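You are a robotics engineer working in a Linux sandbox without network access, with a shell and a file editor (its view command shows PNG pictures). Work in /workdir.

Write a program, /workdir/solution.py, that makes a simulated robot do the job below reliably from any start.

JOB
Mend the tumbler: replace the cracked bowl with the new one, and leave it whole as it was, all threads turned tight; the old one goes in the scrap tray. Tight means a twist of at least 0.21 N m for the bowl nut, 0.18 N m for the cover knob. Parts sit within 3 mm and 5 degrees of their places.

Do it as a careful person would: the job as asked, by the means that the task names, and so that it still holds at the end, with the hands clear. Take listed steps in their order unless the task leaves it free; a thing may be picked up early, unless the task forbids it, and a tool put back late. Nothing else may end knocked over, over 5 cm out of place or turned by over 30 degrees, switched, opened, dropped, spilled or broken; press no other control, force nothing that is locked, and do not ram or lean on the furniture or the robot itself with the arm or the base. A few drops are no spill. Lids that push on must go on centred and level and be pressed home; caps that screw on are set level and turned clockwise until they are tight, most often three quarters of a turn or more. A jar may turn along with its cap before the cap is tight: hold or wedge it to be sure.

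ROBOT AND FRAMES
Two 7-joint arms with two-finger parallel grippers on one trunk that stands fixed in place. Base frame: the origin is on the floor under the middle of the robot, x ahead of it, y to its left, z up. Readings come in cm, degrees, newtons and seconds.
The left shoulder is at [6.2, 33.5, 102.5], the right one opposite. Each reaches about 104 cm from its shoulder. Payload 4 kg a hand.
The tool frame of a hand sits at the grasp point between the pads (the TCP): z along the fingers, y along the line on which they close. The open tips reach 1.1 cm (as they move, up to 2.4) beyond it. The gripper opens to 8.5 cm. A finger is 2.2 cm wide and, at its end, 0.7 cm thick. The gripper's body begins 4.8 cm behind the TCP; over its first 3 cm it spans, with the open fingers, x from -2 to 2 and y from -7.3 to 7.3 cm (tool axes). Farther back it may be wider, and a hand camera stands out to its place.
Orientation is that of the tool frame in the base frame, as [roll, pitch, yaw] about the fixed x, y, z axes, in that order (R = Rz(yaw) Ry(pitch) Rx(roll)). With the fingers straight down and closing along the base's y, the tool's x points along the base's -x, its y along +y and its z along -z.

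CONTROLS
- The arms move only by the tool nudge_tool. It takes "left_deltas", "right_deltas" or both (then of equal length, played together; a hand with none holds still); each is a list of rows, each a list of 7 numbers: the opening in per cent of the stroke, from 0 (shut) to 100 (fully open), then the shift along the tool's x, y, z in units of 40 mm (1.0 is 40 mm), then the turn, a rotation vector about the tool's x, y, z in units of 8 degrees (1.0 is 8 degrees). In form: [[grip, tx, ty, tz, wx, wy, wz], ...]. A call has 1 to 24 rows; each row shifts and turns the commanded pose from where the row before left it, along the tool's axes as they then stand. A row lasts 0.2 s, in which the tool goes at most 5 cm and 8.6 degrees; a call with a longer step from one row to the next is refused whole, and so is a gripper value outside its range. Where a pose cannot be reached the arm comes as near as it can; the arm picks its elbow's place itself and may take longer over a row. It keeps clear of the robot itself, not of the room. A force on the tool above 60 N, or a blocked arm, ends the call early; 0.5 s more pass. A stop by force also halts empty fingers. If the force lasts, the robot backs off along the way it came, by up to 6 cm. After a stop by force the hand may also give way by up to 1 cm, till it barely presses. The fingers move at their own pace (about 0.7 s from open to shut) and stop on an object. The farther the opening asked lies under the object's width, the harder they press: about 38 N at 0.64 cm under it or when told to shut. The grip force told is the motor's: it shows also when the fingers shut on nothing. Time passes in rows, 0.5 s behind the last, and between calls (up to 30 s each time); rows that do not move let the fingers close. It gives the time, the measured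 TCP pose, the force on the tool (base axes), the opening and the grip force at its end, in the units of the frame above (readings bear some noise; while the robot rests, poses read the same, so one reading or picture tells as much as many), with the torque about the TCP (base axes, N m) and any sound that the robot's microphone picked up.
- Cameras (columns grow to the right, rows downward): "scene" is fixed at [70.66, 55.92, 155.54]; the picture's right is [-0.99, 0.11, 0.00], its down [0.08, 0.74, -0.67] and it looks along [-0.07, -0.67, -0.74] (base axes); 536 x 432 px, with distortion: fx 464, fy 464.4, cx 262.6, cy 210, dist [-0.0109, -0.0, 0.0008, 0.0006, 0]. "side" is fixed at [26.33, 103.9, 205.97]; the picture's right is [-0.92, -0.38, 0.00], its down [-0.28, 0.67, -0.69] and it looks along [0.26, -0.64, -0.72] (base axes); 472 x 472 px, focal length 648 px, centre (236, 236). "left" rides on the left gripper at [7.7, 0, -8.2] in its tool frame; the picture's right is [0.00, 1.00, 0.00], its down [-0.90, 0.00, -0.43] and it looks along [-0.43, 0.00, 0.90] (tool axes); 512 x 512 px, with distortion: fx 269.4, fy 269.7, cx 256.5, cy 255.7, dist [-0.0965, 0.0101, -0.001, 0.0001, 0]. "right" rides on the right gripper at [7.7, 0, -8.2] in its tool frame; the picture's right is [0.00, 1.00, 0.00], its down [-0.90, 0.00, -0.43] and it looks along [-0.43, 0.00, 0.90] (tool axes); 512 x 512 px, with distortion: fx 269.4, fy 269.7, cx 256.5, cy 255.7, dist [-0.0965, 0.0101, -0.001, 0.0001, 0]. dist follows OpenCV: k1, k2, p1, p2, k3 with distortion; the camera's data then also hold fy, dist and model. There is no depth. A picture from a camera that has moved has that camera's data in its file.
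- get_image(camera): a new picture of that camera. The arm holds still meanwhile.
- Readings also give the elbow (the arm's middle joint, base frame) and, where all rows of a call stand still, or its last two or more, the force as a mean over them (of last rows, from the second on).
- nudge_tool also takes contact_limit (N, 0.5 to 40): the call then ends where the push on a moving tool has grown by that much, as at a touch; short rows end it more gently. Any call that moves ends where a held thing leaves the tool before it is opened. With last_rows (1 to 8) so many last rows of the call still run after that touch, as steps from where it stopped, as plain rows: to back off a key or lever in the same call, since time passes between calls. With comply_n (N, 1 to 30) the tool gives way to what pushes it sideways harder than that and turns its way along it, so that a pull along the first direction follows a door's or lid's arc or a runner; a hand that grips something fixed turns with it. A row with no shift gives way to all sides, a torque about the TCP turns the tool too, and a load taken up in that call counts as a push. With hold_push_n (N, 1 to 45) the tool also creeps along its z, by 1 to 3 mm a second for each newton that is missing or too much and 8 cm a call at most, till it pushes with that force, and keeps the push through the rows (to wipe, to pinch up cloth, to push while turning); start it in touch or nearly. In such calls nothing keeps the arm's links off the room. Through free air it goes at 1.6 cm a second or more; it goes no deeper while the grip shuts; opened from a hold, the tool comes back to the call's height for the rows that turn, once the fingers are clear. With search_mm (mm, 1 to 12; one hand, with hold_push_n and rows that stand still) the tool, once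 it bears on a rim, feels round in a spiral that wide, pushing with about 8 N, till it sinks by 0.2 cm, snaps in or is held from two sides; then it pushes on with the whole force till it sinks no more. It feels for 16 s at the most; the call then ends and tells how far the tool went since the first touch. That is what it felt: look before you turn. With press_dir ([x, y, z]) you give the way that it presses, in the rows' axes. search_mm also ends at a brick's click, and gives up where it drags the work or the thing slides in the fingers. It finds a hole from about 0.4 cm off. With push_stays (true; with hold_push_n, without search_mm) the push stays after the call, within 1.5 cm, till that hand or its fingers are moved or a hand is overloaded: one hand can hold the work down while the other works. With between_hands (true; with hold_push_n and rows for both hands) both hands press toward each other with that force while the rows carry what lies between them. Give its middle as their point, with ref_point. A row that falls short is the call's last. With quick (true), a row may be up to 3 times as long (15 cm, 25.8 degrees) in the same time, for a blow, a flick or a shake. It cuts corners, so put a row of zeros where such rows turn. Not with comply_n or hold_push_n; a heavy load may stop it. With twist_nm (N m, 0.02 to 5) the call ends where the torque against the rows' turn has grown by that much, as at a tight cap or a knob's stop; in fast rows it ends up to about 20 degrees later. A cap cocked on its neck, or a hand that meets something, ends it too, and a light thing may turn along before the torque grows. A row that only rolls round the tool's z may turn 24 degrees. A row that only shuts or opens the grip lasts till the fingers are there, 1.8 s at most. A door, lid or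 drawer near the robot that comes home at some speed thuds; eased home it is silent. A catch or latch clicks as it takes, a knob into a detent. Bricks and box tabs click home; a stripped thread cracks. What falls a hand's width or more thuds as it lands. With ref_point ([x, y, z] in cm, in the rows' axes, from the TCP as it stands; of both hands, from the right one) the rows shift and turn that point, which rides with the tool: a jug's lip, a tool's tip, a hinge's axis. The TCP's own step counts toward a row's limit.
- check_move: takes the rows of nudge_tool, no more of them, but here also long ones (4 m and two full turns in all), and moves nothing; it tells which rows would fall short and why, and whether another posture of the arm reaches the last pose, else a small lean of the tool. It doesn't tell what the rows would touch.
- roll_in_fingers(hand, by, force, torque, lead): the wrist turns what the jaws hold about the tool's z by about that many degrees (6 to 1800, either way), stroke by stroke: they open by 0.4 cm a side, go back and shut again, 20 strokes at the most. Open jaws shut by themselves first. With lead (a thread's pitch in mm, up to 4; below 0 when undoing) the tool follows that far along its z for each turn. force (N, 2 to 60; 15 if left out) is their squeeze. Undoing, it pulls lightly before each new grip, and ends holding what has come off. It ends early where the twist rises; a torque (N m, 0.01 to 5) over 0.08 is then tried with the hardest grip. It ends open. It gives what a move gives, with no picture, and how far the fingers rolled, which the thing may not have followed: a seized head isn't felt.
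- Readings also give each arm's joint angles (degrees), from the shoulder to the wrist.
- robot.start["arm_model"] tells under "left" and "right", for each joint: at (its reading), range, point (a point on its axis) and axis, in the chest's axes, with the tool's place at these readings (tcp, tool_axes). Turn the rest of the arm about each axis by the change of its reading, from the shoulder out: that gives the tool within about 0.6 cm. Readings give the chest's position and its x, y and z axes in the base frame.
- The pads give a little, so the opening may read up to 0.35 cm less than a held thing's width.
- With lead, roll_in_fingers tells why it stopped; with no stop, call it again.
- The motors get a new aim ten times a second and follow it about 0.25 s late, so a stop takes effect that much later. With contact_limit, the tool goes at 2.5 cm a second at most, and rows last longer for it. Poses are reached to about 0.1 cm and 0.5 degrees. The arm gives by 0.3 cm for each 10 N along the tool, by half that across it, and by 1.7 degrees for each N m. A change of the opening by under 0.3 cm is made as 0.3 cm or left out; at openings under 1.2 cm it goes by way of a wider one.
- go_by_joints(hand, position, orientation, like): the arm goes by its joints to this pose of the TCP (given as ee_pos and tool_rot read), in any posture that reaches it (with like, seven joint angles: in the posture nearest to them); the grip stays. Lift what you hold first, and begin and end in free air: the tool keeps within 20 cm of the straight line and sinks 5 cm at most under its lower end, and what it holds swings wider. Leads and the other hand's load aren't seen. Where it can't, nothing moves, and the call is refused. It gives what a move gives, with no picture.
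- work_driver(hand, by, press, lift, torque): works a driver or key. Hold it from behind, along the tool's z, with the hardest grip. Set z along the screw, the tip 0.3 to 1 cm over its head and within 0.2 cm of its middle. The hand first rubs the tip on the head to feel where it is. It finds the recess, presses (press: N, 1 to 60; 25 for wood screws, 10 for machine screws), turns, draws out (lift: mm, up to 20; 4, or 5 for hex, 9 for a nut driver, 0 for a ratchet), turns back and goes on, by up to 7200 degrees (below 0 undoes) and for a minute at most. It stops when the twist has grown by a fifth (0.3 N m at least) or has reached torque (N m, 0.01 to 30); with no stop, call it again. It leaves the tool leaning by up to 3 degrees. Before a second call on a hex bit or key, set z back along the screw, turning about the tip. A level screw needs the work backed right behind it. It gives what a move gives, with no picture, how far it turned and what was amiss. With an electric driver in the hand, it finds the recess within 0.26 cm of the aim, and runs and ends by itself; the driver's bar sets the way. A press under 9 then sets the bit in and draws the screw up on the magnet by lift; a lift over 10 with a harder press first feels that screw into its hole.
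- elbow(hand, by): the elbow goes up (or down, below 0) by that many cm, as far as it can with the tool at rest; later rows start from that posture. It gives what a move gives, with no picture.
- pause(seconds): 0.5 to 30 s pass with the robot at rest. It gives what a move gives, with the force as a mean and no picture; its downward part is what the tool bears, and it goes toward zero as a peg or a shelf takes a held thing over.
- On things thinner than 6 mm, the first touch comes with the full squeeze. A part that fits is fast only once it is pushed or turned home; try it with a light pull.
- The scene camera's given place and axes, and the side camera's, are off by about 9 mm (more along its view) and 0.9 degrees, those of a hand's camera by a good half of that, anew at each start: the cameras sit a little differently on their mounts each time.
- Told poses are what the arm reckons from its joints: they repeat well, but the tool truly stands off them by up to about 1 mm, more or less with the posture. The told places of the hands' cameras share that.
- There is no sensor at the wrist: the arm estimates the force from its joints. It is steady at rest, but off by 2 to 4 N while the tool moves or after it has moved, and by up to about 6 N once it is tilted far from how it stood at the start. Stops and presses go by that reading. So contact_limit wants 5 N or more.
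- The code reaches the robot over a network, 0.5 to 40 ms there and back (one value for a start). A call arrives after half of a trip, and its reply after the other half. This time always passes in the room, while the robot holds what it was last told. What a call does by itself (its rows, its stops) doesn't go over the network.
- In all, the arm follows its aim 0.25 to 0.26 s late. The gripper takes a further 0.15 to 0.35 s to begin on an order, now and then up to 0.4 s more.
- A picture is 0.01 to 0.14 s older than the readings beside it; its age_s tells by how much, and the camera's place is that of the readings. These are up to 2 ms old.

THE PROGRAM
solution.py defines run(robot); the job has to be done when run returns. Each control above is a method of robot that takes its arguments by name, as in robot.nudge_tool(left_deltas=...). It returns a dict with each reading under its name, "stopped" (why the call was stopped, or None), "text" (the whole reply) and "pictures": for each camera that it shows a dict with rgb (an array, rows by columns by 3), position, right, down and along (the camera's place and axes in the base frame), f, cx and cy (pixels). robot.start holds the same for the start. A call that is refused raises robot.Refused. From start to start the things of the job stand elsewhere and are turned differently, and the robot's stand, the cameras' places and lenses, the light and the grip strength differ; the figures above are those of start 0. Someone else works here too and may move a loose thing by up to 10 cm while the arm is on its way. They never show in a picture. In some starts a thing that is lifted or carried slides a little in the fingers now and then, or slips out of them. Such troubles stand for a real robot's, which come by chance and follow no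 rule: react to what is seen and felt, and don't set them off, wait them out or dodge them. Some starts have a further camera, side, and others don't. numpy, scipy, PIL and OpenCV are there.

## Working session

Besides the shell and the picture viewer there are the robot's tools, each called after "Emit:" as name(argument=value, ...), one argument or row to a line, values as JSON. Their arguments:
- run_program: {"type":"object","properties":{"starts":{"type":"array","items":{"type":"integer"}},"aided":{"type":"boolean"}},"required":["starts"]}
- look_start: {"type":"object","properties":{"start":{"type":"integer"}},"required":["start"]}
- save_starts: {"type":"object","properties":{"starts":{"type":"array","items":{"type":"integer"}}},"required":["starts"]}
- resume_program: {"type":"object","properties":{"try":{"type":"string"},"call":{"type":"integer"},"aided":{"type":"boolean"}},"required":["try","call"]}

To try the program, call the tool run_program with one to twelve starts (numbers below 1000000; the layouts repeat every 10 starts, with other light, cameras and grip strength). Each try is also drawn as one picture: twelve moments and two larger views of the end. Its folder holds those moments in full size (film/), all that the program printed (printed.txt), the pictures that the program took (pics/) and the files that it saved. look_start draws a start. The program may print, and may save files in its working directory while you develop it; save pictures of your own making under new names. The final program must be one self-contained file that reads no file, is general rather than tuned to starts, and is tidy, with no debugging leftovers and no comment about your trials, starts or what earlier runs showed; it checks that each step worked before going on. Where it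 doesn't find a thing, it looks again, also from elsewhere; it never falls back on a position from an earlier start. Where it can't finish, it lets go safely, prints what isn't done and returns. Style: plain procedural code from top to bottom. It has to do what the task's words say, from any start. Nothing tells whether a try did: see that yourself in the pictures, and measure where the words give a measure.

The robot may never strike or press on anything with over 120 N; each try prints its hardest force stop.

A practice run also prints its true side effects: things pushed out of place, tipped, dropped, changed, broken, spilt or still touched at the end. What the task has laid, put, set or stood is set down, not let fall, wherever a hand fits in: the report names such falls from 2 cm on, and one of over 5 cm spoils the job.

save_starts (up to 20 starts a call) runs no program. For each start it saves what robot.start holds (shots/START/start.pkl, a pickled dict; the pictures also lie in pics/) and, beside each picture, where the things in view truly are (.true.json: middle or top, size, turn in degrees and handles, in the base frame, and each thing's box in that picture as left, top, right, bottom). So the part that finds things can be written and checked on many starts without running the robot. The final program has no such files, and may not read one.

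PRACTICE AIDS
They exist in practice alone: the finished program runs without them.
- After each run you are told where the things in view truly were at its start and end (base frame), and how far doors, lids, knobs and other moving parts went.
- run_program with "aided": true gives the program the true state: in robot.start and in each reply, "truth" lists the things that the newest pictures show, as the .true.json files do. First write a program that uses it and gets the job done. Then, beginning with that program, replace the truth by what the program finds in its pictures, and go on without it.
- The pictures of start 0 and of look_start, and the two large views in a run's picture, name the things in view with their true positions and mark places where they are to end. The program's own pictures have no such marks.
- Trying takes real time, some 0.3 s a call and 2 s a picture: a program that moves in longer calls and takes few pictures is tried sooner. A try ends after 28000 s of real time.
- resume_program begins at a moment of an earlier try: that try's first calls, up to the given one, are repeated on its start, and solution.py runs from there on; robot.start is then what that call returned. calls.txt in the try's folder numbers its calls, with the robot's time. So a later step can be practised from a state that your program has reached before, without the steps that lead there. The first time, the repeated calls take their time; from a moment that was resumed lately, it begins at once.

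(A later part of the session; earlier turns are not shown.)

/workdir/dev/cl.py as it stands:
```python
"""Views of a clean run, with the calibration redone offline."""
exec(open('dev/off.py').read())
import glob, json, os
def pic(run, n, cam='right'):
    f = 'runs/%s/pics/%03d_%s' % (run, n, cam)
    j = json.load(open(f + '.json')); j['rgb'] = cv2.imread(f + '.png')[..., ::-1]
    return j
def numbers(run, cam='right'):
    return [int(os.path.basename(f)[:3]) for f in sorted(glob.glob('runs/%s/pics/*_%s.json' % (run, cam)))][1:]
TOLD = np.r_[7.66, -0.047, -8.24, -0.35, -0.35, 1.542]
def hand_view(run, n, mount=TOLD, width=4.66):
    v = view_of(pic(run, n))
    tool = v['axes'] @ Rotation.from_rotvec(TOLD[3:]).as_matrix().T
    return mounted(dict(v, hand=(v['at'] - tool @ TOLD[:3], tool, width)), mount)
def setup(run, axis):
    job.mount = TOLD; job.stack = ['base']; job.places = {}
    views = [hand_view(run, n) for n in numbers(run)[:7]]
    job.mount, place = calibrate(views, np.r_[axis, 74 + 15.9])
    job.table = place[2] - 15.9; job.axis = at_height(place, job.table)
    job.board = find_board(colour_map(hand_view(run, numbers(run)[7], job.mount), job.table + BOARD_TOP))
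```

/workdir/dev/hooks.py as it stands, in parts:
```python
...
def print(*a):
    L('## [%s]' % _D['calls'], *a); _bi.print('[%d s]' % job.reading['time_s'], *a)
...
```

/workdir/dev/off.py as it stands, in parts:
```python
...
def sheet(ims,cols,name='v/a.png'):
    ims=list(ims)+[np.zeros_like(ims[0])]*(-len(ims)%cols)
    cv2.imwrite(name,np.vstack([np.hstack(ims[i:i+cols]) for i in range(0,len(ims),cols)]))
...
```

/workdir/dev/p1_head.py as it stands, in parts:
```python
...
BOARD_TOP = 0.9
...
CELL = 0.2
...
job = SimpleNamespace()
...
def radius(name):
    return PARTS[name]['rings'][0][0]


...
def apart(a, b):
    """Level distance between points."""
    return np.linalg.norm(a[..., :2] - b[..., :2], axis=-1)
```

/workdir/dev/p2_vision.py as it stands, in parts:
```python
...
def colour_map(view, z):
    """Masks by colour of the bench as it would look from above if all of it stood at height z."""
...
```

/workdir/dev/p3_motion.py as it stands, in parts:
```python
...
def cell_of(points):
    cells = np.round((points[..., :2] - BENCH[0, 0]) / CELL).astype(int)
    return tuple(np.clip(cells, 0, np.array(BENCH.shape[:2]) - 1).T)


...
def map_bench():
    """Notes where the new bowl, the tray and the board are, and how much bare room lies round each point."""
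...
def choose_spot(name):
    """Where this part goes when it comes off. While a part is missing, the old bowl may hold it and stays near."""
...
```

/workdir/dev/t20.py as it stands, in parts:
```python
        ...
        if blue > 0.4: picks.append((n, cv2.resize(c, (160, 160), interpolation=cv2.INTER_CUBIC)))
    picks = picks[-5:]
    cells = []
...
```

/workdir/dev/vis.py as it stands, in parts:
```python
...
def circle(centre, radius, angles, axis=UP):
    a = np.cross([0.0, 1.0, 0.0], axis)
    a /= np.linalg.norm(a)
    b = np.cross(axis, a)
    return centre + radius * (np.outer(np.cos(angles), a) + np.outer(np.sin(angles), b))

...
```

Emit:
resume_program(
  try="025_start95665",
  call=187,
  aided=true,
)

```text
start 95665: the program ran to its end; ended at 450 s after 15 calls; force stops 0; side effects: none; picture: runs/026_start95665/film.png
truly, at the start (base frame, cm): vibratory tumbler base middle [68.0, -18.4, 84.3], turned -88.0 degrees; new bowl middle [65.5, -57.7, 78.4], turned 103.0 degrees; tumbler cover middle [68.0, -18.4, 91.7], turned -88.0 degrees; cover knob middle [68.0, -18.4, 94.4], turned -88.0 degrees; cracked bowl middle [68.0, -18.4, 87.0], turned -88.0 degrees; scrap tray top [75.5, 11.7, 74.4], turned -86.0 degrees
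truly, at the end (base frame, cm): vibratory tumbler base middle [68.0, -18.4, 84.3], turned -88.0 degrees; new bowl middle [65.5, -57.7, 78.4], turned 103.0 degrees; tumbler cover middle [63.6, -39.1, 76.7], turned -153.0 degrees; bowl nut middle [75.1, -45.9, 75.6], turned -22.0 degrees; cover knob middle [56.0, -4.1, 74.9], turned 19.0 degrees; cracked bowl middle [68.0, -18.4, 87.0], turned -88.0 degrees; scrap tray top [75.5, 11.7, 74.4], turned -86.0 degrees; tumbler parts board middle [73.5, -47.2, 74.4], turned -91.0 degrees
taken
scene []
side []
left []
right []
[42, -27, 124] []
[35, -35, 100] []
[35, -45, 100] []
[35, -30, 95] it found no way there; nothing moved
[70, -62, 100] []
[62, -70, 100] []
```

```bash
cd /workdir && cp dev/clean_025.py solution.py && ls runs/026_start95665/pics | grep png | tail -12 | tr '\n' ' '; python3 - <<'EOF'
import cv2, glob, numpy as np
fs=sorted(glob.glob('runs/026_start95665/pics/*.png'))[-9:]
ims=[]
for f in fs:
    im=cv2.imread(f); im=(255*(im/255)**0.8).astype(np.uint8); im=cv2.resize(im,(450,450),interpolation=cv2.INTER_AREA); cv2.putText(im,f.split('/')[-1][:-4],(3,16),0,0.6,(0,255,255),2); ims.append(im)
cv2.imwrite('v/a.png',np.vstack([np.hstack(ims[i:i+3]) for i in (0,3,6)]))
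EOF
```

```text
228_right.png 229_scene.png 230_side.png 231_left.png 232_right.png 234_right.png 236_right.png 238_right.png 241_right.png 243_right.png 
```

View /workdir/v/a.png

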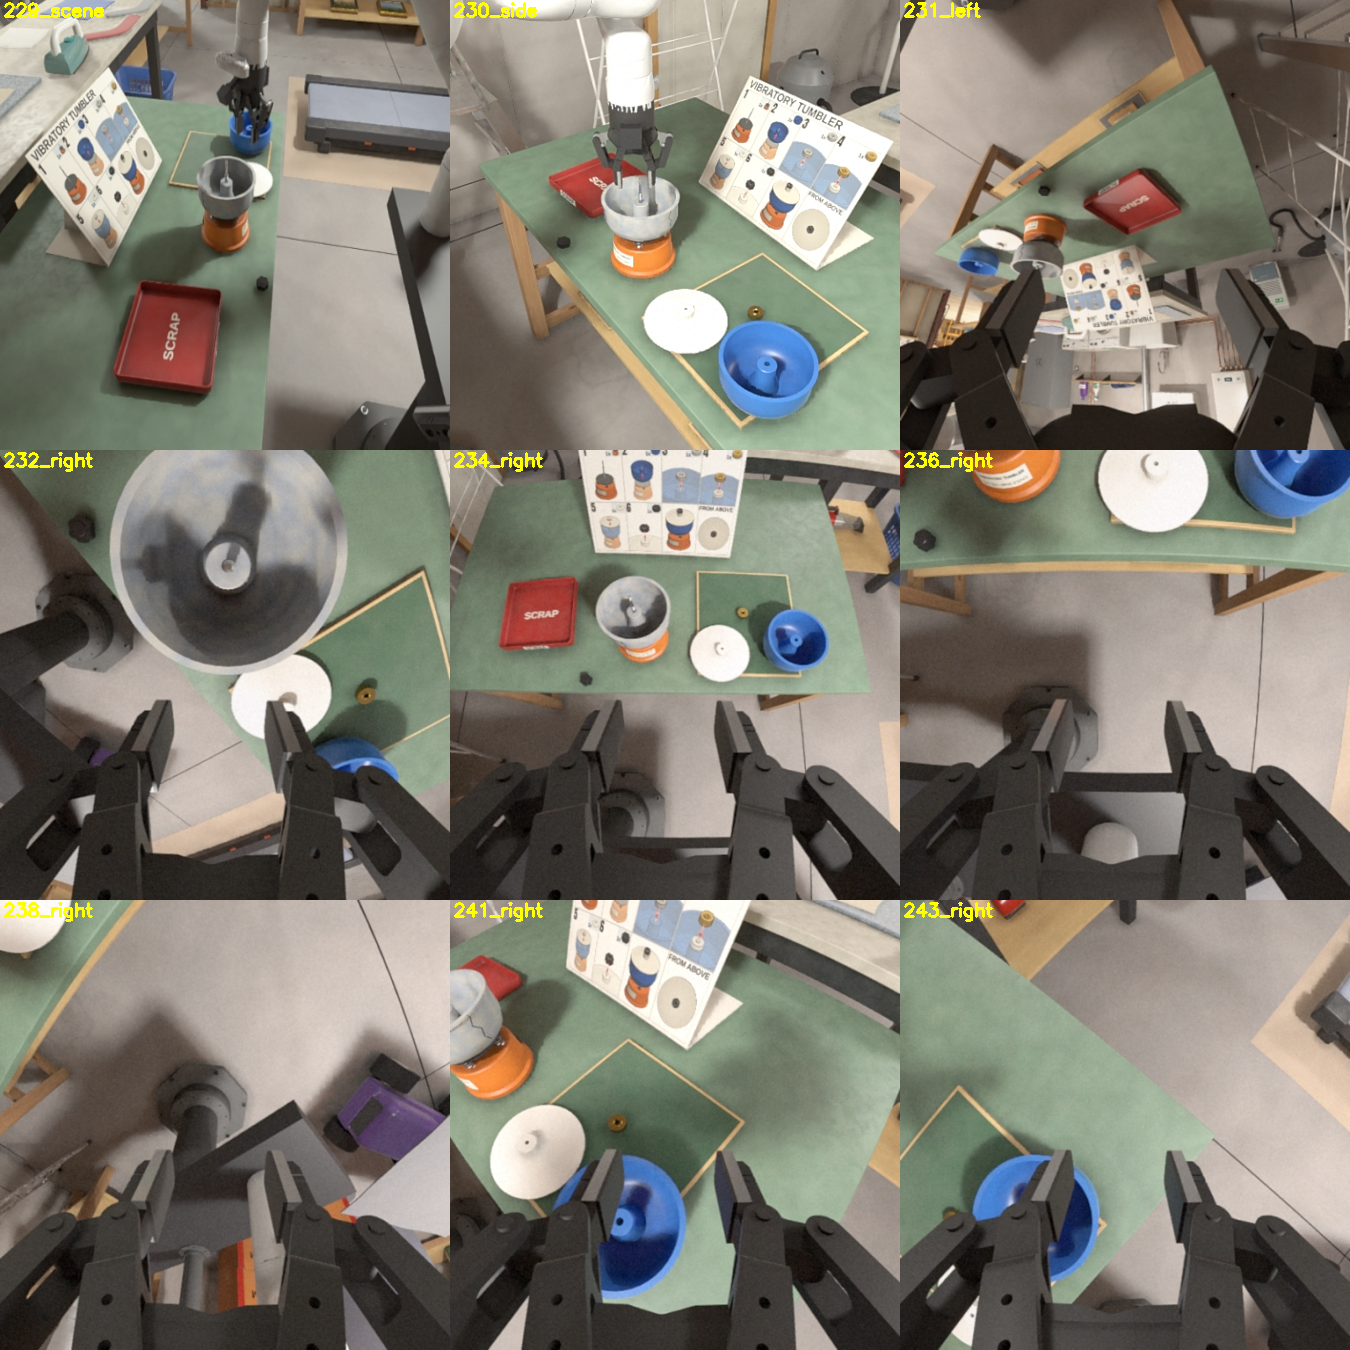

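```bash
cd /workdir && cat > solution.py <<'EOF'
def run(robot):
    def tell(tag, r):
        t = r.get('truth'); t = t.get('things', t) if isinstance(t, dict) else t
        print(tag, r.get('time_s'), [(x['centre'], x.get('tilt')) for x in t or [] if 'washer' in x['name']])
    text = robot.start['text']
    print([l[:400] for l in text.split('\n') if not l.startswith(('left', 'chest'))][:14])
    tell('start', robot.start)
    for k in range(5):
        for cam in ('side', 'scene'):
            tell(cam, robot.get_image(camera=cam))
        r = robot.pause(seconds=0.5)
        print([l[:200] for l in r['text'].split('\n') if any(w in l.lower() for w in ('sound', 'hear', 'thud', 'microph'))])
EOF
```

```text
(no output)
```

Emit:
resume_program(
  try="025_start95665",
  call=179,
  aided=true,
)

```text
start 95665: the program ran to its end; ended at 424 s after 15 calls; force stops 0; side effects: none; picture: runs/027_start95665/film.png
truly, at the start (base frame, cm): vibratory tumbler base middle [68.0, -18.4, 84.3], turned -88.0 degrees; new bowl middle [65.5, -57.7, 78.4], turned 103.0 degrees; tumbler cover middle [68.0, -18.4, 91.7], turned -88.0 degrees; cover knob middle [68.0, -18.4, 94.4], turned -88.0 degrees; cracked bowl middle [68.0, -18.4, 87.0], turned -88.0 degrees; scrap tray top [75.5, 11.7, 74.4], turned -86.0 degrees
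truly, at the end (base frame, cm): vibratory tumbler base middle [68.0, -18.4, 84.3], turned -88.0 degrees; new bowl middle [65.5, -57.7, 78.4], turned 103.0 degrees; tumbler cover middle [63.6, -39.1, 76.7], turned -153.0 degrees; bowl nut middle [75.1, -45.9, 75.6], turned -22.0 degrees; cover knob middle [56.0, -4.1, 74.9], turned 19.0 degrees; cracked bowl middle [68.0, -18.4, 87.0], turned -88.0 degrees; scrap tray top [75.5, 11.7, 74.4], turned -86.0 degrees; tumbler parts board middle [73.5, -47.2, 74.4], turned -91.0 degrees; tumbler leaflet middle [105.8, -23.4, 87.3], turned -93.0 degrees
['time_s: 418.8', 'right_ee_pos: [65.74, -35.06, 98.38]', 'right_tool_rot: [-179.8, 0.0, -1.6]', 'right_wrist_force: [0.3, 0.2, 0.8]', 'right_wrist_torque: [0.01, -0.02, 0.05]', 'right_width: 1.73', 'right_grasp_force: 0.2', 'right_joint angles: [-2.2, 42.9, 0.1, 54.4, -0.3, 82.8, 0.7]', 'right_elbow: [34.62, -34.62, 133.3]', "right joints allow a turn about the tool's z of: [200.0, -190.0]"]
start 418.8 []
side None [([65.7, -37.0, 91.8], 55)]
scene None [([65.7, -37.9, 87.5], 83)]
['heard: thud']
side None [([133.7, -64.6, 74.3], 137)]
scene None []
['heard: thud, thud']
side None []
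scene None []
[]
side None []
scene None []
[]
side None []
scene None []
[]
```

```bash
cd /workdir && cp dev/clean_025.py solution.py
```

```text
(no output)
```

```bash
cd /workdir && cmp solution.py runs/025_start40110/solution.py && cat > dev/t28.py <<'EOF'
"""The spots that the present sources choose, drawn on the bench map of each layout."""
exec(open('dev/cl.py').read())
exec(open('dev/p3_motion.py').read())
AX = {3: [69.8, -11.2], 4: [62, -6.5], 5: [68, -18.4], 6: [68.3, -15.9], 7: [61.5, -4.3], 8: [69.5, -13.2], 9: [67.9, -15.7], 0: [68.4, -13.6], 1: [70.2, -12.1], 2: [66.4, -14.6]}
def over(place, thing, size):
    pts = job.axis + np.linspace(0, 1, 200)[:, None] * (place - job.axis)
    return np.mean(apart(pts, thing) < size) * apart(place, job.axis)
ims = []
withdraw = lambda: None
for s in range(53, 63):
    run = '023_start%d' % s
    vars(job).update(places={}, obstacles=[], held=None, tilt=0, board=None)
    setup(run, AX[s % 10]); job.board = None
    job.stack = ['base', 'old bowl', 'washer', 'nut', 'cover', 'knob']
    surveys = [n for n in numbers(run)[7:] if pic(run, n)['position'][2] > 130]
    first = hand_view(run, surveys[0], job.mount)
    survey = lambda: first
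    out = []
    for name in ('knob', 'cover', 'nut', 'washer'):
        map_bench()
        job.places[name] = spot = choose_spot(name); job.stack.remove(name)
        out.append('%s %s room %.0f' % (name, spot[:2].round().astype(int).tolist(), job.room[cell_of(spot)]) + (' OVER %.0f' % over(spot, job.places['cover'], 8.3) if name in ('nut', 'washer') else ''))
    print(s % 10, '; '.join(out))
    im = colour_map(first, job.table + BOARD_TOP)['picture'][..., ::-1].astype(np.uint8).copy()
    px = lambda p: tuple(int(c) for c in cell_of(p)[::-1])
    cv2.circle(im, px(job.axis), int(7.8 / CELL), (0, 128, 255), 2)
    for name, place in job.places.items():
        cv2.circle(im, px(place), int(radius(name) / CELL), dict(knob=(0, 0, 0), nut=(0, 255, 255), washer=(255, 0, 255)).get(name, (255, 255, 255)), 2)
        if name in ('nut', 'washer'): cv2.line(im, px(job.axis), px(place), (255, 255, 255), 1)
    ims.append(cv2.resize(im[40:270, 20:620][::-1, ::-1], None, fx=0.8, fy=0.8, interpolation=cv2.INTER_AREA))
sheet(ims, 2)
EOF
python3 dev/t28.py
```

```text
3 knob [72, -47] room 22; cover [76, -31] room 14; nut [59, -60] room 11 OVER 0; washer [56, -67] room 8 OVER 0
4 knob [73, -29] room 18; cover [72, -45] room 20; nut [59, -49] room 8 OVER 0; washer [59, -60] room 11 OVER 0
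5 knob [57, -72] room 4; cover [64, -39] room 11; nut [75, -46] room 20 OVER 0; washer [55, -5] room 3 OVER 0
6 knob [62, -69] room 9; cover [80, -40] room 18; nut [56, -30] room 3 OVER 0; washer [55, -4] room 3 OVER 0
7 knob [56, -25] room 8; cover [71, -26] room 15; nut [56, -58] room 8 OVER 0; washer [76, -39] room 16 OVER 17
8 knob [61, -68] room 9; cover [63, -52] room 11; nut [60, -37] room 7 OVER 0; washer [56, -26] room 4 OVER 0
9 knob [61, -69] room 9; cover [71, -35] room 12; nut [69, -66] room 15 OVER 16; washer [55, 1] room 3 OVER 0
0 knob [74, -46] room 18; cover [60, -53] room 11; nut [56, -67] room 8 OVER 16; washer [52, -25] room 4 OVER 0
1 knob [74, -51] room 9; cover [69, -36] room 14; nut [56, -34] room 8 OVER 0; washer [55, -24] room 6 OVER 0
2 knob [61, -34] room 9; cover [63, -53] room 11; nut [61, -67] room 9 OVER 16; washer [60, -40] room 8 OVER 0
```

View /workdir/v/a.png

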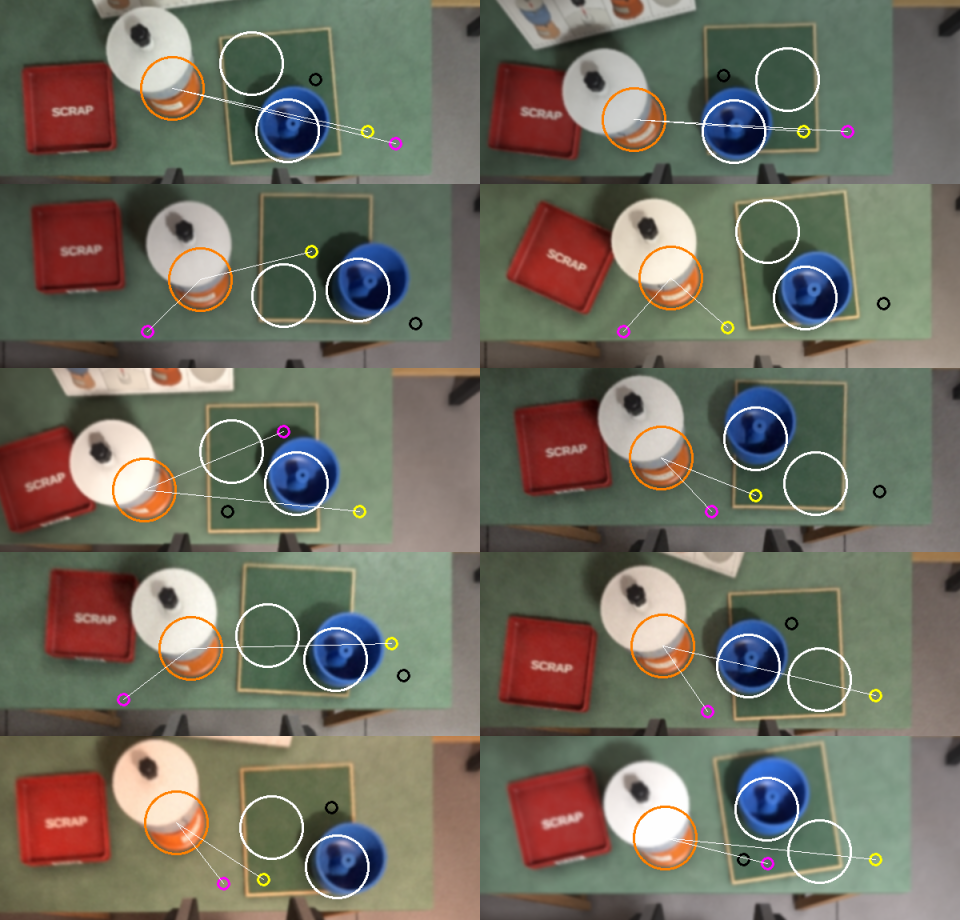

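```bash
cd /workdir && sed -i 's/picks = picks\[-5:\]/picks = picks[-5:]/' dev/t20.py && python3 dev/t20.py v/a.png 025_start{40110,51221,62332,73443,84554,106776,217887,328998,439009,540115,651229} && python3 - <<'EOF'
import cv2
im=cv2.imread('v/a.png'); cv2.imwrite('v/a.png', cv2.resize(im,None,fx=0.72,fy=0.72,interpolation=cv2.INTER_AREA))
EOF
cmp solution.py dev/clean_025.py && echo clean
```

```text
clean
```

View /workdir/v/a.png

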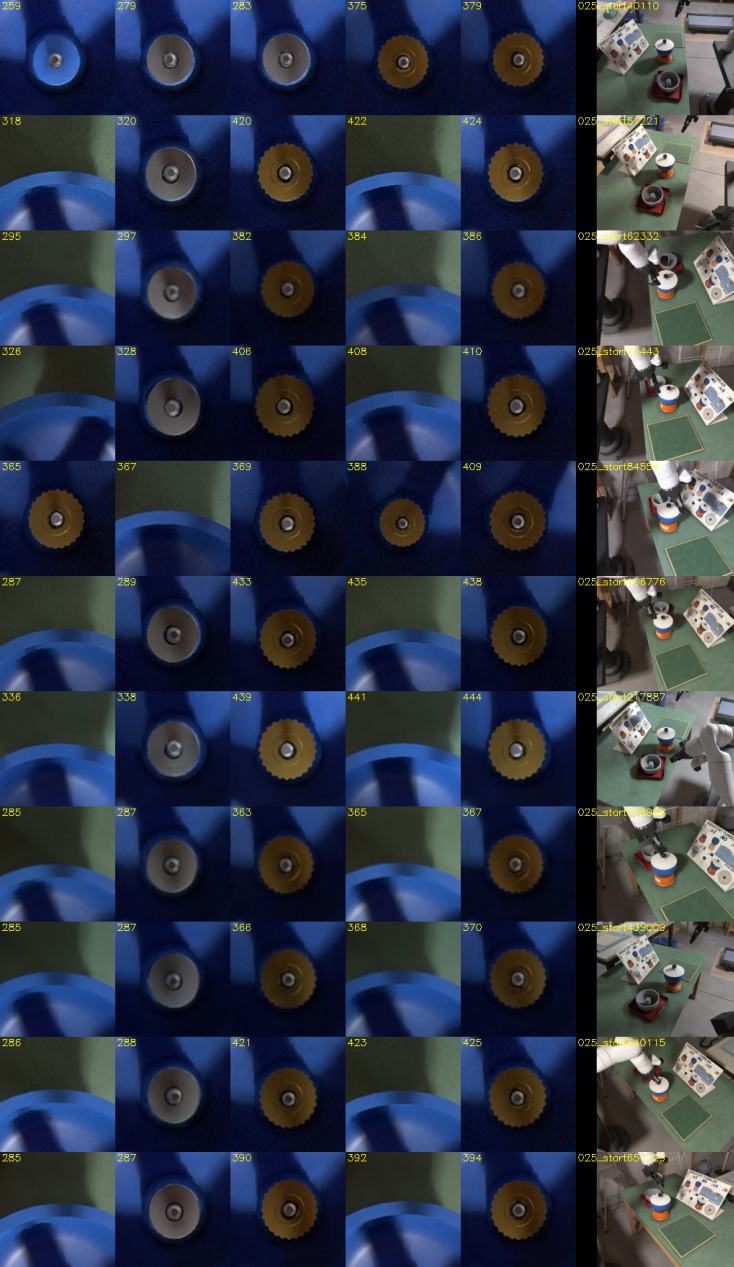

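Emit:
run_program(
  starts=[700310,711421,722532,733643,744754,755865,766976,777087,788198,799209,810316,821425],
)

```text
start 700310: the program ran to its end; ended at 887 s after 443 calls; force stops 0; side effects: none; picture: runs/028_start700310/film.png
truly, at the start (base frame, cm): vibratory tumbler base middle [68.4, -13.6, 84.3], turned -85.0 degrees; new bowl middle [63.5, -35.1, 78.4], turned -175.0 degrees; tumbler cover middle [68.4, -13.6, 91.7], turned -85.0 degrees; cover knob middle [68.4, -13.6, 94.4], turned -85.0 degrees; cracked bowl middle [68.4, -13.6, 87.0], turned -85.0 degrees; scrap tray top [63.1, 14.2, 74.4], turned -96.0 degrees
truly, at the end (base frame, cm): vibratory tumbler base middle [68.4, -13.6, 84.3], turned -85.0 degrees; new bowl middle [68.4, -13.7, 87.0], turned -155.0 degrees; spacer washer middle [68.5, -13.6, 89.5], turned -85.0 degrees; tumbler cover middle [68.5, -13.7, 91.7], turned -84.0 degrees; bowl nut middle [68.4, -13.6, 90.7], turned -36.0 degrees; cover knob middle [68.4, -13.6, 94.4], turned -64.0 degrees; cracked bowl middle [63.5, 14.0, 77.9], turned -63.0 degrees; scrap tray top [63.1, 14.2, 74.4], turned -96.0 degrees; tumbler parts board middle [66.6, -44.8, 74.4], turned -87.0 degrees
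The nut is tight: 0.32 N m.
The knob is tight: 0.55 N m.
The tumbler is mended and the cracked bowl is in the tray.

start 711421: the program ran to its end; ended at 997 s after 493 calls; force stops 0; side effects: none; picture: runs/028_start711421/film.png
truly, at the start (base frame, cm): vibratory tumbler base middle [70.2, -12.1, 84.3], turned -34.0 degrees; new bowl middle [58.8, -52.4, 78.4], turned 60.0 degrees; tumbler cover middle [70.2, -12.1, 91.7], turned -34.0 degrees; cover knob middle [70.2, -12.1, 94.4], turned -34.0 degrees; cracked bowl middle [70.2, -12.1, 87.0], turned -34.0 degrees; scrap tray top [70.6, 15.6, 74.4], turned -86.0 degrees; tumbler parts board middle [68.2, -42.8, 74.4], turned -88.0 degrees
truly, at the end (base frame, cm): vibratory tumbler base middle [70.2, -12.1, 84.3], turned -34.0 degrees; new bowl middle [70.1, -12.2, 87.0], turned 98.0 degrees; spacer washer middle [70.2, -12.1, 89.5], turned -35.0 degrees; tumbler cover middle [70.2, -12.1, 91.7], turned -38.0 degrees; bowl nut middle [70.2, -12.1, 90.7], turned 24.0 degrees; cover knob middle [70.2, -12.1, 94.4], turned -5.0 degrees; cracked bowl middle [70.8, 15.6, 77.9], turned -15.0 degrees; scrap tray top [70.6, 15.6, 74.4], turned -86.0 degrees; tumbler parts board middle [68.2, -42.8, 74.4], turned -88.0 degrees
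The nut is tight: 0.31 N m.
Setback: the cover slipped out of the fingers.
The knob is tight: 0.43 N m.
The tumbler is mended and the cracked bowl is in the tray.

start 722532: the program ran to its end; ended at 941 s after 457 calls; force stops 0; side effects: none; picture: runs/028_start722532/film.png
truly, at the start (base frame, cm): vibratory tumbler base middle [66.4, -14.6, 84.3], turned -105.0 degrees; new bowl middle [73.7, -40.1, 78.4], turned 81.0 degrees; tumbler cover middle [66.4, -14.6, 91.7], turned -105.0 degrees; cover knob middle [66.4, -14.6, 94.4], turned -105.0 degrees; cracked bowl middle [66.4, -14.6, 87.0], turned -105.0 degrees; scrap tray top [71.1, 11.3, 74.4], turned -77.0 degrees; scrap tray middle [71.1, 11.3, 75.3], turned -77.0 degrees
truly, at the end (base frame, cm): vibratory tumbler base middle [66.4, -14.6, 84.3], turned -105.0 degrees; new bowl middle [66.4, -14.5, 87.0], turned 104.0 degrees; spacer washer middle [66.4, -14.5, 89.5], turned -90.0 degrees; tumbler cover middle [66.4, -14.5, 91.7], turned -105.0 degrees; bowl nut middle [66.4, -14.6, 90.7], turned -48.0 degrees; cover knob middle [66.4, -14.6, 94.4], turned -61.0 degrees; cracked bowl middle [71.3, 11.3, 77.9], turned -88.0 degrees; scrap tray top [71.1, 11.3, 74.4], turned -77.0 degrees; tumbler parts board middle [72.9, -42.8, 74.4], turned -81.0 degrees
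The nut is tight: 0.30 N m.
The knob is tight: 0.46 N m.
The tumbler is mended and the cracked bowl is in the tray.

start 733643: the program ran to its end; ended at 904 s after 427 calls; force stops 0; side effects: none; picture: runs/028_start733643/film.png
truly, at the start (base frame, cm): vibratory tumbler base middle [69.8, -11.2, 84.3], turned -93.0 degrees; new bowl middle [59.2, -40.2, 78.4], turned 66.0 degrees; tumbler cover middle [69.8, -11.2, 91.7], turned -93.0 degrees; cover knob middle [69.8, -11.2, 94.4], turned -93.0 degrees; cracked bowl middle [69.8, -11.2, 87.0], turned -93.0 degrees; scrap tray top [64.3, 13.8, 74.4], turned -86.0 degrees
truly, at the end (base frame, cm): vibratory tumbler base middle [69.9, -11.2, 84.3], turned -93.0 degrees; new bowl middle [69.9, -11.1, 87.0], turned 92.0 degrees; spacer washer middle [69.8, -11.2, 89.5], turned -93.0 degrees; tumbler cover middle [69.8, -11.2, 91.7], turned -94.0 degrees; cover knob middle [69.9, -11.2, 94.4], turned -73.0 degrees; cracked bowl middle [64.7, 13.6, 77.9], turned -73.0 degrees; scrap tray top [64.3, 13.8, 74.4], turned -86.0 degrees; tumbler parts board middle [67.9, -38.3, 74.4], turned -85.0 degrees
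The nut is tight: 0.29 N m.
The knob is tight: 0.39 N m.
The tumbler is mended and the cracked bowl is in the tray.

start 744754: the program ran to its end; ended at 1482 s after 672 calls; force stops 0; side effects: vibe knob on the floor; picture: runs/028_start744754/film.png
truly, at the start (base frame, cm): vibratory tumbler base middle [62.0, -6.6, 84.3], turned -57.0 degrees; new bowl middle [58.9, -31.7, 78.4], turned -91.0 degrees; tumbler cover middle [62.0, -6.6, 91.7], turned -57.0 degrees; cover knob middle [62.0, -6.6, 94.4], turned -57.0 degrees; cracked bowl middle [62.0, -6.6, 87.0], turned -57.0 degrees; scrap tray top [63.6, 16.8, 74.4], turned -98.0 degrees
truly, at the end (base frame, cm): vibratory tumbler base middle [62.0, -6.6, 84.3], turned -57.0 degrees; new bowl middle [62.1, -6.5, 87.0], turned -68.0 degrees; spacer washer middle [62.0, -6.6, 89.5], turned -56.0 degrees; tumbler cover middle [62.0, -6.6, 91.7], turned -52.0 degrees; cover knob middle [-3.0, -28.8, 0.9], turned 14.0 degrees; cracked bowl middle [64.2, 17.0, 77.9], turned -43.0 degrees; scrap tray top [63.6, 16.8, 74.4], turned -98.0 degrees; tumbler parts board middle [69.7, -38.5, 74.4], turned -89.0 degrees
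Setback: the cover slipped out of the fingers.
The nut is tight: 0.37 N m.
Setback: the knob slipped out of the fingers.
Setback: the knob slipped out of the fingers.
Setback: the knob slipped out of the fingers.
Setback: the knob is nowhere to be seen.
Setback: the arm fell short of its aim.
Setback: the fingers did not close on the knob.
Setback: the knob is nowhere to be seen.
Setback: the knob is nowhere to be seen.
Not done: screw the knob tight; check that the cracked bowl is still in the tray.

start 755865: the program ran to its end; ended at 911 s after 449 calls; force stops 0; side effects: none; picture: runs/028_start755865/film.png
truly, at the start (base frame, cm): vibratory tumbler base middle [68.0, -18.4, 84.3], turned -88.0 degrees; new bowl middle [65.5, -57.7, 78.4], turned 103.0 degrees; tumbler cover middle [68.0, -18.4, 91.7], turned -88.0 degrees; cover knob middle [68.0, -18.4, 94.4], turned -88.0 degrees; cracked bowl middle [68.0, -18.4, 87.0], turned -88.0 degrees; scrap tray top [75.5, 11.7, 74.4], turned -86.0 degrees
truly, at the end (base frame, cm): vibratory tumbler base middle [68.0, -18.4, 84.3], turned -88.0 degrees; new bowl middle [67.9, -18.4, 87.0], turned 139.0 degrees; spacer washer middle [67.9, -18.4, 89.5], turned -88.0 degrees; tumbler cover middle [68.1, -18.4, 91.7], turned -85.0 degrees; bowl nut middle [68.0, -18.4, 90.7], turned -35.0 degrees; cover knob middle [68.0, -18.4, 94.4], turned -63.0 degrees; cracked bowl middle [75.6, 11.6, 77.9], turned -69.0 degrees; scrap tray top [75.5, 11.7, 74.4], turned -86.0 degrees; tumbler parts board middle [73.5, -47.2, 74.4], turned -91.0 degrees
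The nut is tight: 0.25 N m.
Setback: the fingers did not close on the cover.
The knob is tight: 0.26 N m.
The tumbler is mended and the cracked bowl is in the tray.

start 766976: the program ran to its end; ended at 982 s after 492 calls; force stops 0; side effects: none; picture: runs/028_start766976/film.png
truly, at the start (base frame, cm): vibratory tumbler base middle [68.3, -15.9, 84.3], turned -68.0 degrees; new bowl middle [63.3, -49.5, 78.4], turned 43.0 degrees; tumbler cover middle [68.3, -15.9, 91.7], turned -68.0 degrees; cover knob middle [68.3, -15.9, 94.4], turned -68.0 degrees; cracked bowl middle [68.3, -15.9, 87.0], turned -68.0 degrees; scrap tray top [72.9, 10.3, 74.4], turned -115.0 degrees; scrap tray middle [72.9, 10.3, 75.3], turned -115.0 degrees
truly, at the end (base frame, cm): vibratory tumbler base middle [68.3, -15.9, 84.3], turned -68.0 degrees; new bowl middle [68.3, -15.9, 87.0], turned 75.0 degrees; spacer washer middle [68.3, -15.9, 89.5], turned -76.0 degrees; tumbler cover middle [68.4, -15.9, 91.7], turned -67.0 degrees; bowl nut middle [68.3, -15.9, 90.7], turned -8.0 degrees; cover knob middle [68.3, -15.9, 94.4], turned -45.0 degrees; cracked bowl middle [73.0, 10.2, 77.9], turned -50.0 degrees; scrap tray top [72.9, 10.3, 74.4], turned -115.0 degrees; tumbler parts board middle [72.7, -47.5, 74.4], turned -84.0 degrees
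Setback: the fingers did not close on the washer.
Setback: the washer lay awkwardly and is laid down afresh.
The nut is tight: 0.28 N m.
The knob is tight: 0.37 N m.
The tumbler is mended and the cracked bowl is in the tray.

start 777087: the program ran to its end; ended at 986 s after 507 calls; force stops 0; side effects: none; picture: runs/028_start777087/film.png
truly, at the start (base frame, cm): vibratory tumbler base middle [61.5, -4.3, 84.3], turned -107.0 degrees; new bowl middle [63.0, -42.3, 78.4], turned -53.0 degrees; tumbler cover middle [61.5, -4.3, 91.7], turned -107.0 degrees; cover knob middle [61.5, -4.3, 94.4], turned -107.0 degrees; cracked bowl middle [61.5, -4.3, 87.0], turned -107.0 degrees; scrap tray top [63.5, 20.8, 74.4], turned -73.0 degrees; scrap tray middle [63.5, 20.8, 75.3], turned -73.0 degrees; tumbler parts board middle [67.0, -33.9, 74.4], turned -89.0 degrees
truly, at the end (base frame, cm): vibratory tumbler base middle [61.5, -4.3, 84.3], turned -107.0 degrees; new bowl middle [61.6, -4.3, 87.0], turned -17.0 degrees; spacer washer middle [61.5, -4.3, 89.5], turned -107.0 degrees; tumbler cover middle [61.5, -4.3, 91.7], turned -102.0 degrees; bowl nut middle [61.5, -4.3, 90.7], turned -58.0 degrees; cover knob middle [61.5, -4.3, 94.4], turned -80.0 degrees; cracked bowl middle [63.6, 21.3, 77.9], turned -91.0 degrees; scrap tray top [63.5, 20.8, 74.4], turned -73.0 degrees; tumbler parts board middle [67.0, -33.9, 74.4], turned -89.0 degrees
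Setback: the fingers met something above the washer.
Setback: the cover stood too near the washer and had to be moved.
The nut is tight: 0.27 N m.
The knob is tight: 0.35 N m.
The tumbler is mended and the cracked bowl is in the tray.

start 788198: the program ran to its end; ended at 893 s after 428 calls; force stops 0; side effects: none; picture: runs/028_start788198/film.png
truly, at the start (base frame, cm): vibratory tumbler base middle [69.5, -13.2, 84.3], turned -88.0 degrees; new bowl middle [74.2, -36.9, 78.4], turned 132.0 degrees; tumbler cover middle [69.5, -13.2, 91.7], turned -88.0 degrees; cover knob middle [69.5, -13.2, 94.4], turned -88.0 degrees; cracked bowl middle [69.5, -13.2, 87.0], turned -88.0 degrees; scrap tray top [71.5, 10.7, 74.4], turned -83.0 degrees
truly, at the end (base frame, cm): vibratory tumbler base middle [69.5, -13.2, 84.3], turned -88.0 degrees; new bowl middle [69.5, -13.2, 87.0], turned 152.0 degrees; spacer washer middle [69.5, -13.3, 89.5], turned -88.0 degrees; tumbler cover middle [69.5, -13.2, 91.7], turned -88.0 degrees; bowl nut middle [69.5, -13.2, 90.7], turned -30.0 degrees; cover knob middle [69.5, -13.2, 94.4], turned -71.0 degrees; cracked bowl middle [71.7, 11.0, 77.9], turned -72.0 degrees; scrap tray top [71.5, 10.7, 74.4], turned -83.0 degrees; tumbler parts board middle [72.9, -45.5, 74.4], turned -91.0 degrees
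The nut is tight: 0.26 N m.
The knob is tight: 0.31 N m.
The tumbler is mended and the cracked bowl is in the tray.

start 799209: the program ran to its end; ended at 1313 s after 726 calls; force stops 0; side effects: none; picture: runs/028_start799209/film.png
truly, at the start (base frame, cm): vibratory tumbler base middle [67.9, -15.7, 84.3], turned -123.0 degrees; new bowl middle [65.0, -52.0, 78.4], turned -141.0 degrees; tumbler cover middle [67.9, -15.7, 91.7], turned -123.0 degrees; cover knob middle [67.9, -15.7, 94.4], turned -123.0 degrees; cracked bowl middle [67.9, -15.7, 87.0], turned -123.0 degrees; scrap tray top [75.4, 8.4, 74.4], turned -94.0 degrees
truly, at the end (base frame, cm): vibratory tumbler base middle [69.1, -15.0, 84.3], turned -144.0 degrees; new bowl middle [69.2, -15.1, 87.0], turned -129.0 degrees; tumbler cover middle [69.2, -15.1, 91.7], turned -122.0 degrees; bowl nut middle [69.1, -15.0, 90.7], turned -123.0 degrees; cover knob middle [69.1, -15.0, 94.4], turned -98.0 degrees; cracked bowl middle [75.8, 8.5, 77.9], turned -107.0 degrees; scrap tray top [75.4, 8.4, 74.4], turned -94.0 degrees; tumbler parts board middle [72.5, -42.1, 74.4], turned -93.0 degrees
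Setback: the hand caught on something as it rose.
Setback: the fingers did not close on the nut.
Setback: the nut did not go down onto its seat.
Setback: something lies where the nut was to go.
Setback: the cover stood too near the nut and had to be moved.
Setback: the nut did not go down onto its seat.
Setback: the nut did not go down onto its seat.
The nut is tight: 0.30 N m.
The knob is tight: 0.41 N m.
The tumbler is mended and the cracked bowl is in the tray.

start 810316: the program ran to its end; ended at 890 s after 436 calls; force stops 0; side effects: none; picture: runs/028_start810316/film.png
truly, at the start (base frame, cm): vibratory tumbler base middle [68.3, -15.9, 84.3], turned -68.0 degrees; new bowl middle [63.3, -49.6, 78.4], turned 43.0 degrees; tumbler cover middle [68.3, -15.9, 91.7], turned -68.0 degrees; cover knob middle [68.3, -15.9, 94.4], turned -68.0 degrees; cracked bowl middle [68.3, -15.9, 87.0], turned -68.0 degrees; scrap tray top [72.9, 10.2, 74.4], turned -115.0 degrees
truly, at the end (base frame, cm): vibratory tumbler base middle [68.3, -16.0, 84.3], turned -69.0 degrees; new bowl middle [68.2, -16.0, 87.0], turned 74.0 degrees; spacer washer middle [68.3, -16.0, 89.5], turned -67.0 degrees; tumbler cover middle [68.3, -16.1, 91.7], turned -68.0 degrees; bowl nut middle [68.3, -16.0, 90.7], turned -14.0 degrees; cover knob middle [68.3, -16.0, 94.4], turned -48.0 degrees; cracked bowl middle [73.1, 10.2, 77.9], turned -50.0 degrees; scrap tray top [72.9, 10.2, 74.4], turned -115.0 degrees; tumbler parts board middle [72.7, -47.6, 74.4], turned -84.0 degrees
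The nut is tight: 0.26 N m.
The knob is tight: 0.31 N m.
The tumbler is mended and the cracked bowl is in the tray.

start 821425: the program ran to its end; ended at 940 s after 469 calls; force stops 0; side effects: none; picture: runs/028_start821425/film.png
truly, at the start (base frame, cm): vibratory tumbler base middle [68.0, -18.4, 84.3], turned -88.0 degrees; new bowl middle [65.4, -57.7, 78.4], turned 103.0 degrees; tumbler cover middle [68.0, -18.4, 91.7], turned -88.0 degrees; cover knob middle [68.0, -18.4, 94.4], turned -88.0 degrees; cracked bowl middle [68.0, -18.4, 87.0], turned -88.0 degrees; scrap tray top [75.5, 11.7, 74.4], turned -86.0 degrees
truly, at the end (base frame, cm): vibratory tumbler base middle [68.0, -18.4, 84.3], turned -88.0 degrees; new bowl middle [68.1, -18.4, 87.0], turned 139.0 degrees; spacer washer middle [68.0, -18.4, 89.5], turned -88.0 degrees; tumbler cover middle [68.1, -18.4, 91.7], turned -88.0 degrees; bowl nut middle [68.0, -18.4, 90.7], turned -33.0 degrees; cover knob middle [68.0, -18.4, 94.4], turned -61.0 degrees; cracked bowl middle [75.8, 11.3, 77.9], turned -69.0 degrees; scrap tray top [75.5, 11.7, 74.4], turned -86.0 degrees; tumbler parts board middle [73.5, -47.2, 74.4], turned -91.0 degrees
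The nut is tight: 0.36 N m.
The knob is tight: 0.46 N m.
The tumbler is mended and the cracked bowl is in the tray.
```

```bash
cd /workdir && cat > dev/t29.py <<'EOF'
exec(open('dev/cl.py').read())
run, lo, count = sys.argv[1], int(sys.argv[2]), int(sys.argv[3])
ns = [n for n in numbers(run) if n >= lo][:count]
ims = []
for n in ns:
    v = hand_view(run, n)
    im = cv2.resize(v['rgb'][:400, 56:456, ::-1].astype(np.uint8), (215, 215), interpolation=cv2.INTER_AREA)
    im = (255 * (im / 255) ** 0.8).astype(np.uint8)
    cv2.putText(im, '%d %s' % (n, ','.join('%d' % round(c) for c in v['hand'][0])), (3, 14), 0, 0.5, (0, 255, 255), 1); ims.append(im)
sheet(ims, 6, sys.argv[4])
EOF
ls runs/028_start744754/pics | grep png | tr '\n' ' ' | sed 's/_right.png//g; s/.png//g' | cut -c230-520; python3 dev/t29.py 028_start744754 425 24 v/a.png
```

```text
384 386 390 392 397 405 409 411 413 416 419 422 430 433 435 438 440 443 458 473 476 485 488 490 493 495 498 512 515 518 520 535 538 549 553 556 559 565 568 570 573 575 577 579 582 584 586 588 594 597 601 604 606 608 610 612 614 616 618 620 623 630 633 635 638 640 642 644 646 649 651 654 666
```

View /workdir/v/a.png

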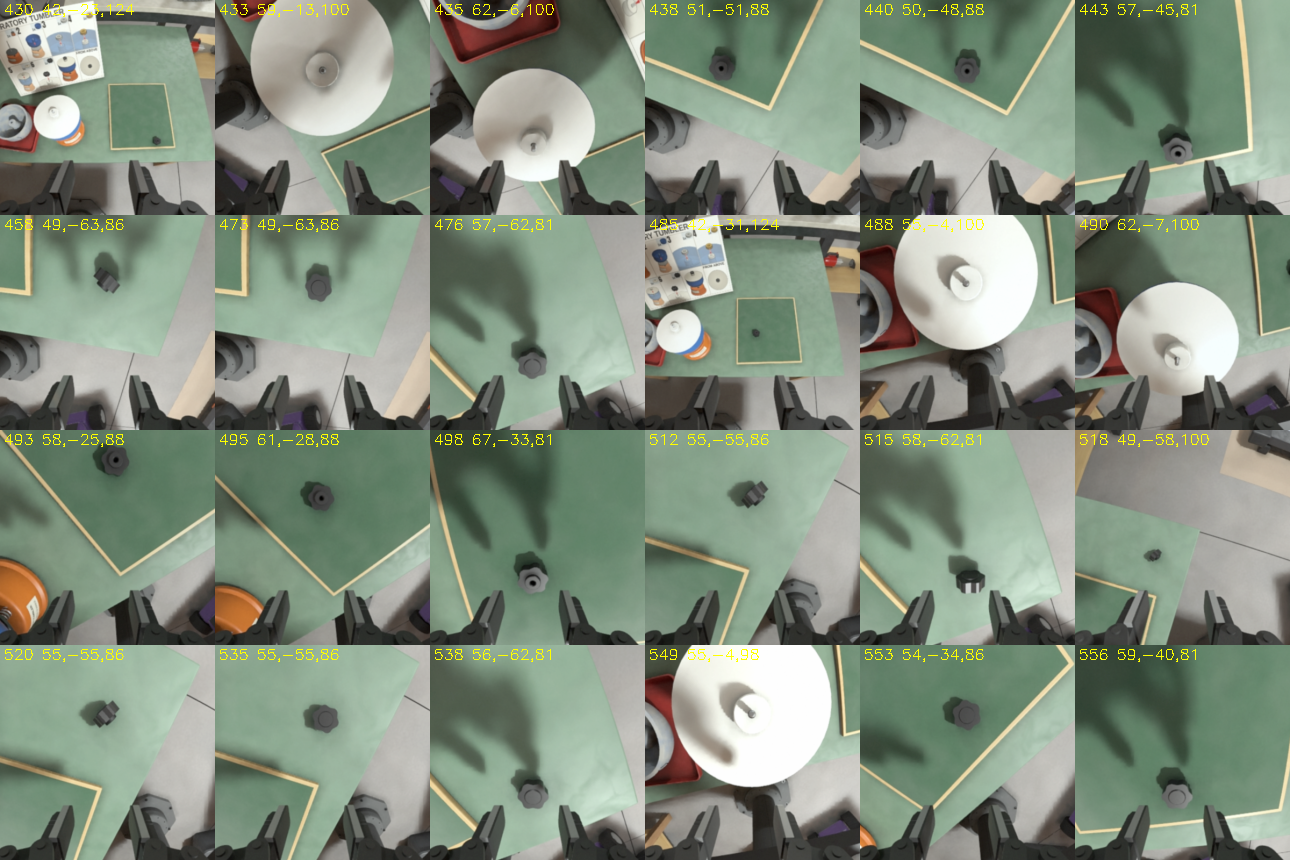

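```bash
cd /workdir && python3 - <<'EOF'
exec(open('dev/cl.py').read())
run='028_start744754'
print([(n, hand_view(run,n)['hand'][0].round().astype(int).tolist(), hand_view(run,n)['at'].round().astype(int).tolist()) for n in (559,565,568,570,573)])
EOF
ls runs/028_start799209/pics | grep png | tr '\n' ' ' | sed 's/_right.png//g; s/.png//g' | cut -c60-520; python3 dev/t29.py 028_start799209 100 6 v/b.png;  python3 dev/t29.py 028_start799209 300 30 v/a.png; python3 - <<'EOF'
import cv2, numpy as np
cv2.imwrite('v/a.png', np.vstack([cv2.imread('v/b.png'), cv2.imread('v/a.png')]))
EOF
```

```text
[(559, [59, -40, 78], [67, -41, 86]), (565, [42, -19, 124], [43, -19, 135]), (568, [64, -14, 100], [62, -7, 108]), (570, [62, -6, 100], [60, 1, 108]), (573, [59, -35, 88], [60, -28, 96])]
 026 030 032 099 102 105 121 124 126 180 183 185 208 212 214 228 231 233 242_left 251 255 257 260 263 265 270 281 283 285 288 291 296 307 309 311 314 317 325 329 332 336 339 406 409 412 415 428 431 434 437 496 499 502 505 523 528 535 540 545 551 565 568 571 574 581 665 667 669 671 674 676 683 693 696 698 701 704 708 772 774 777 781 783 
```

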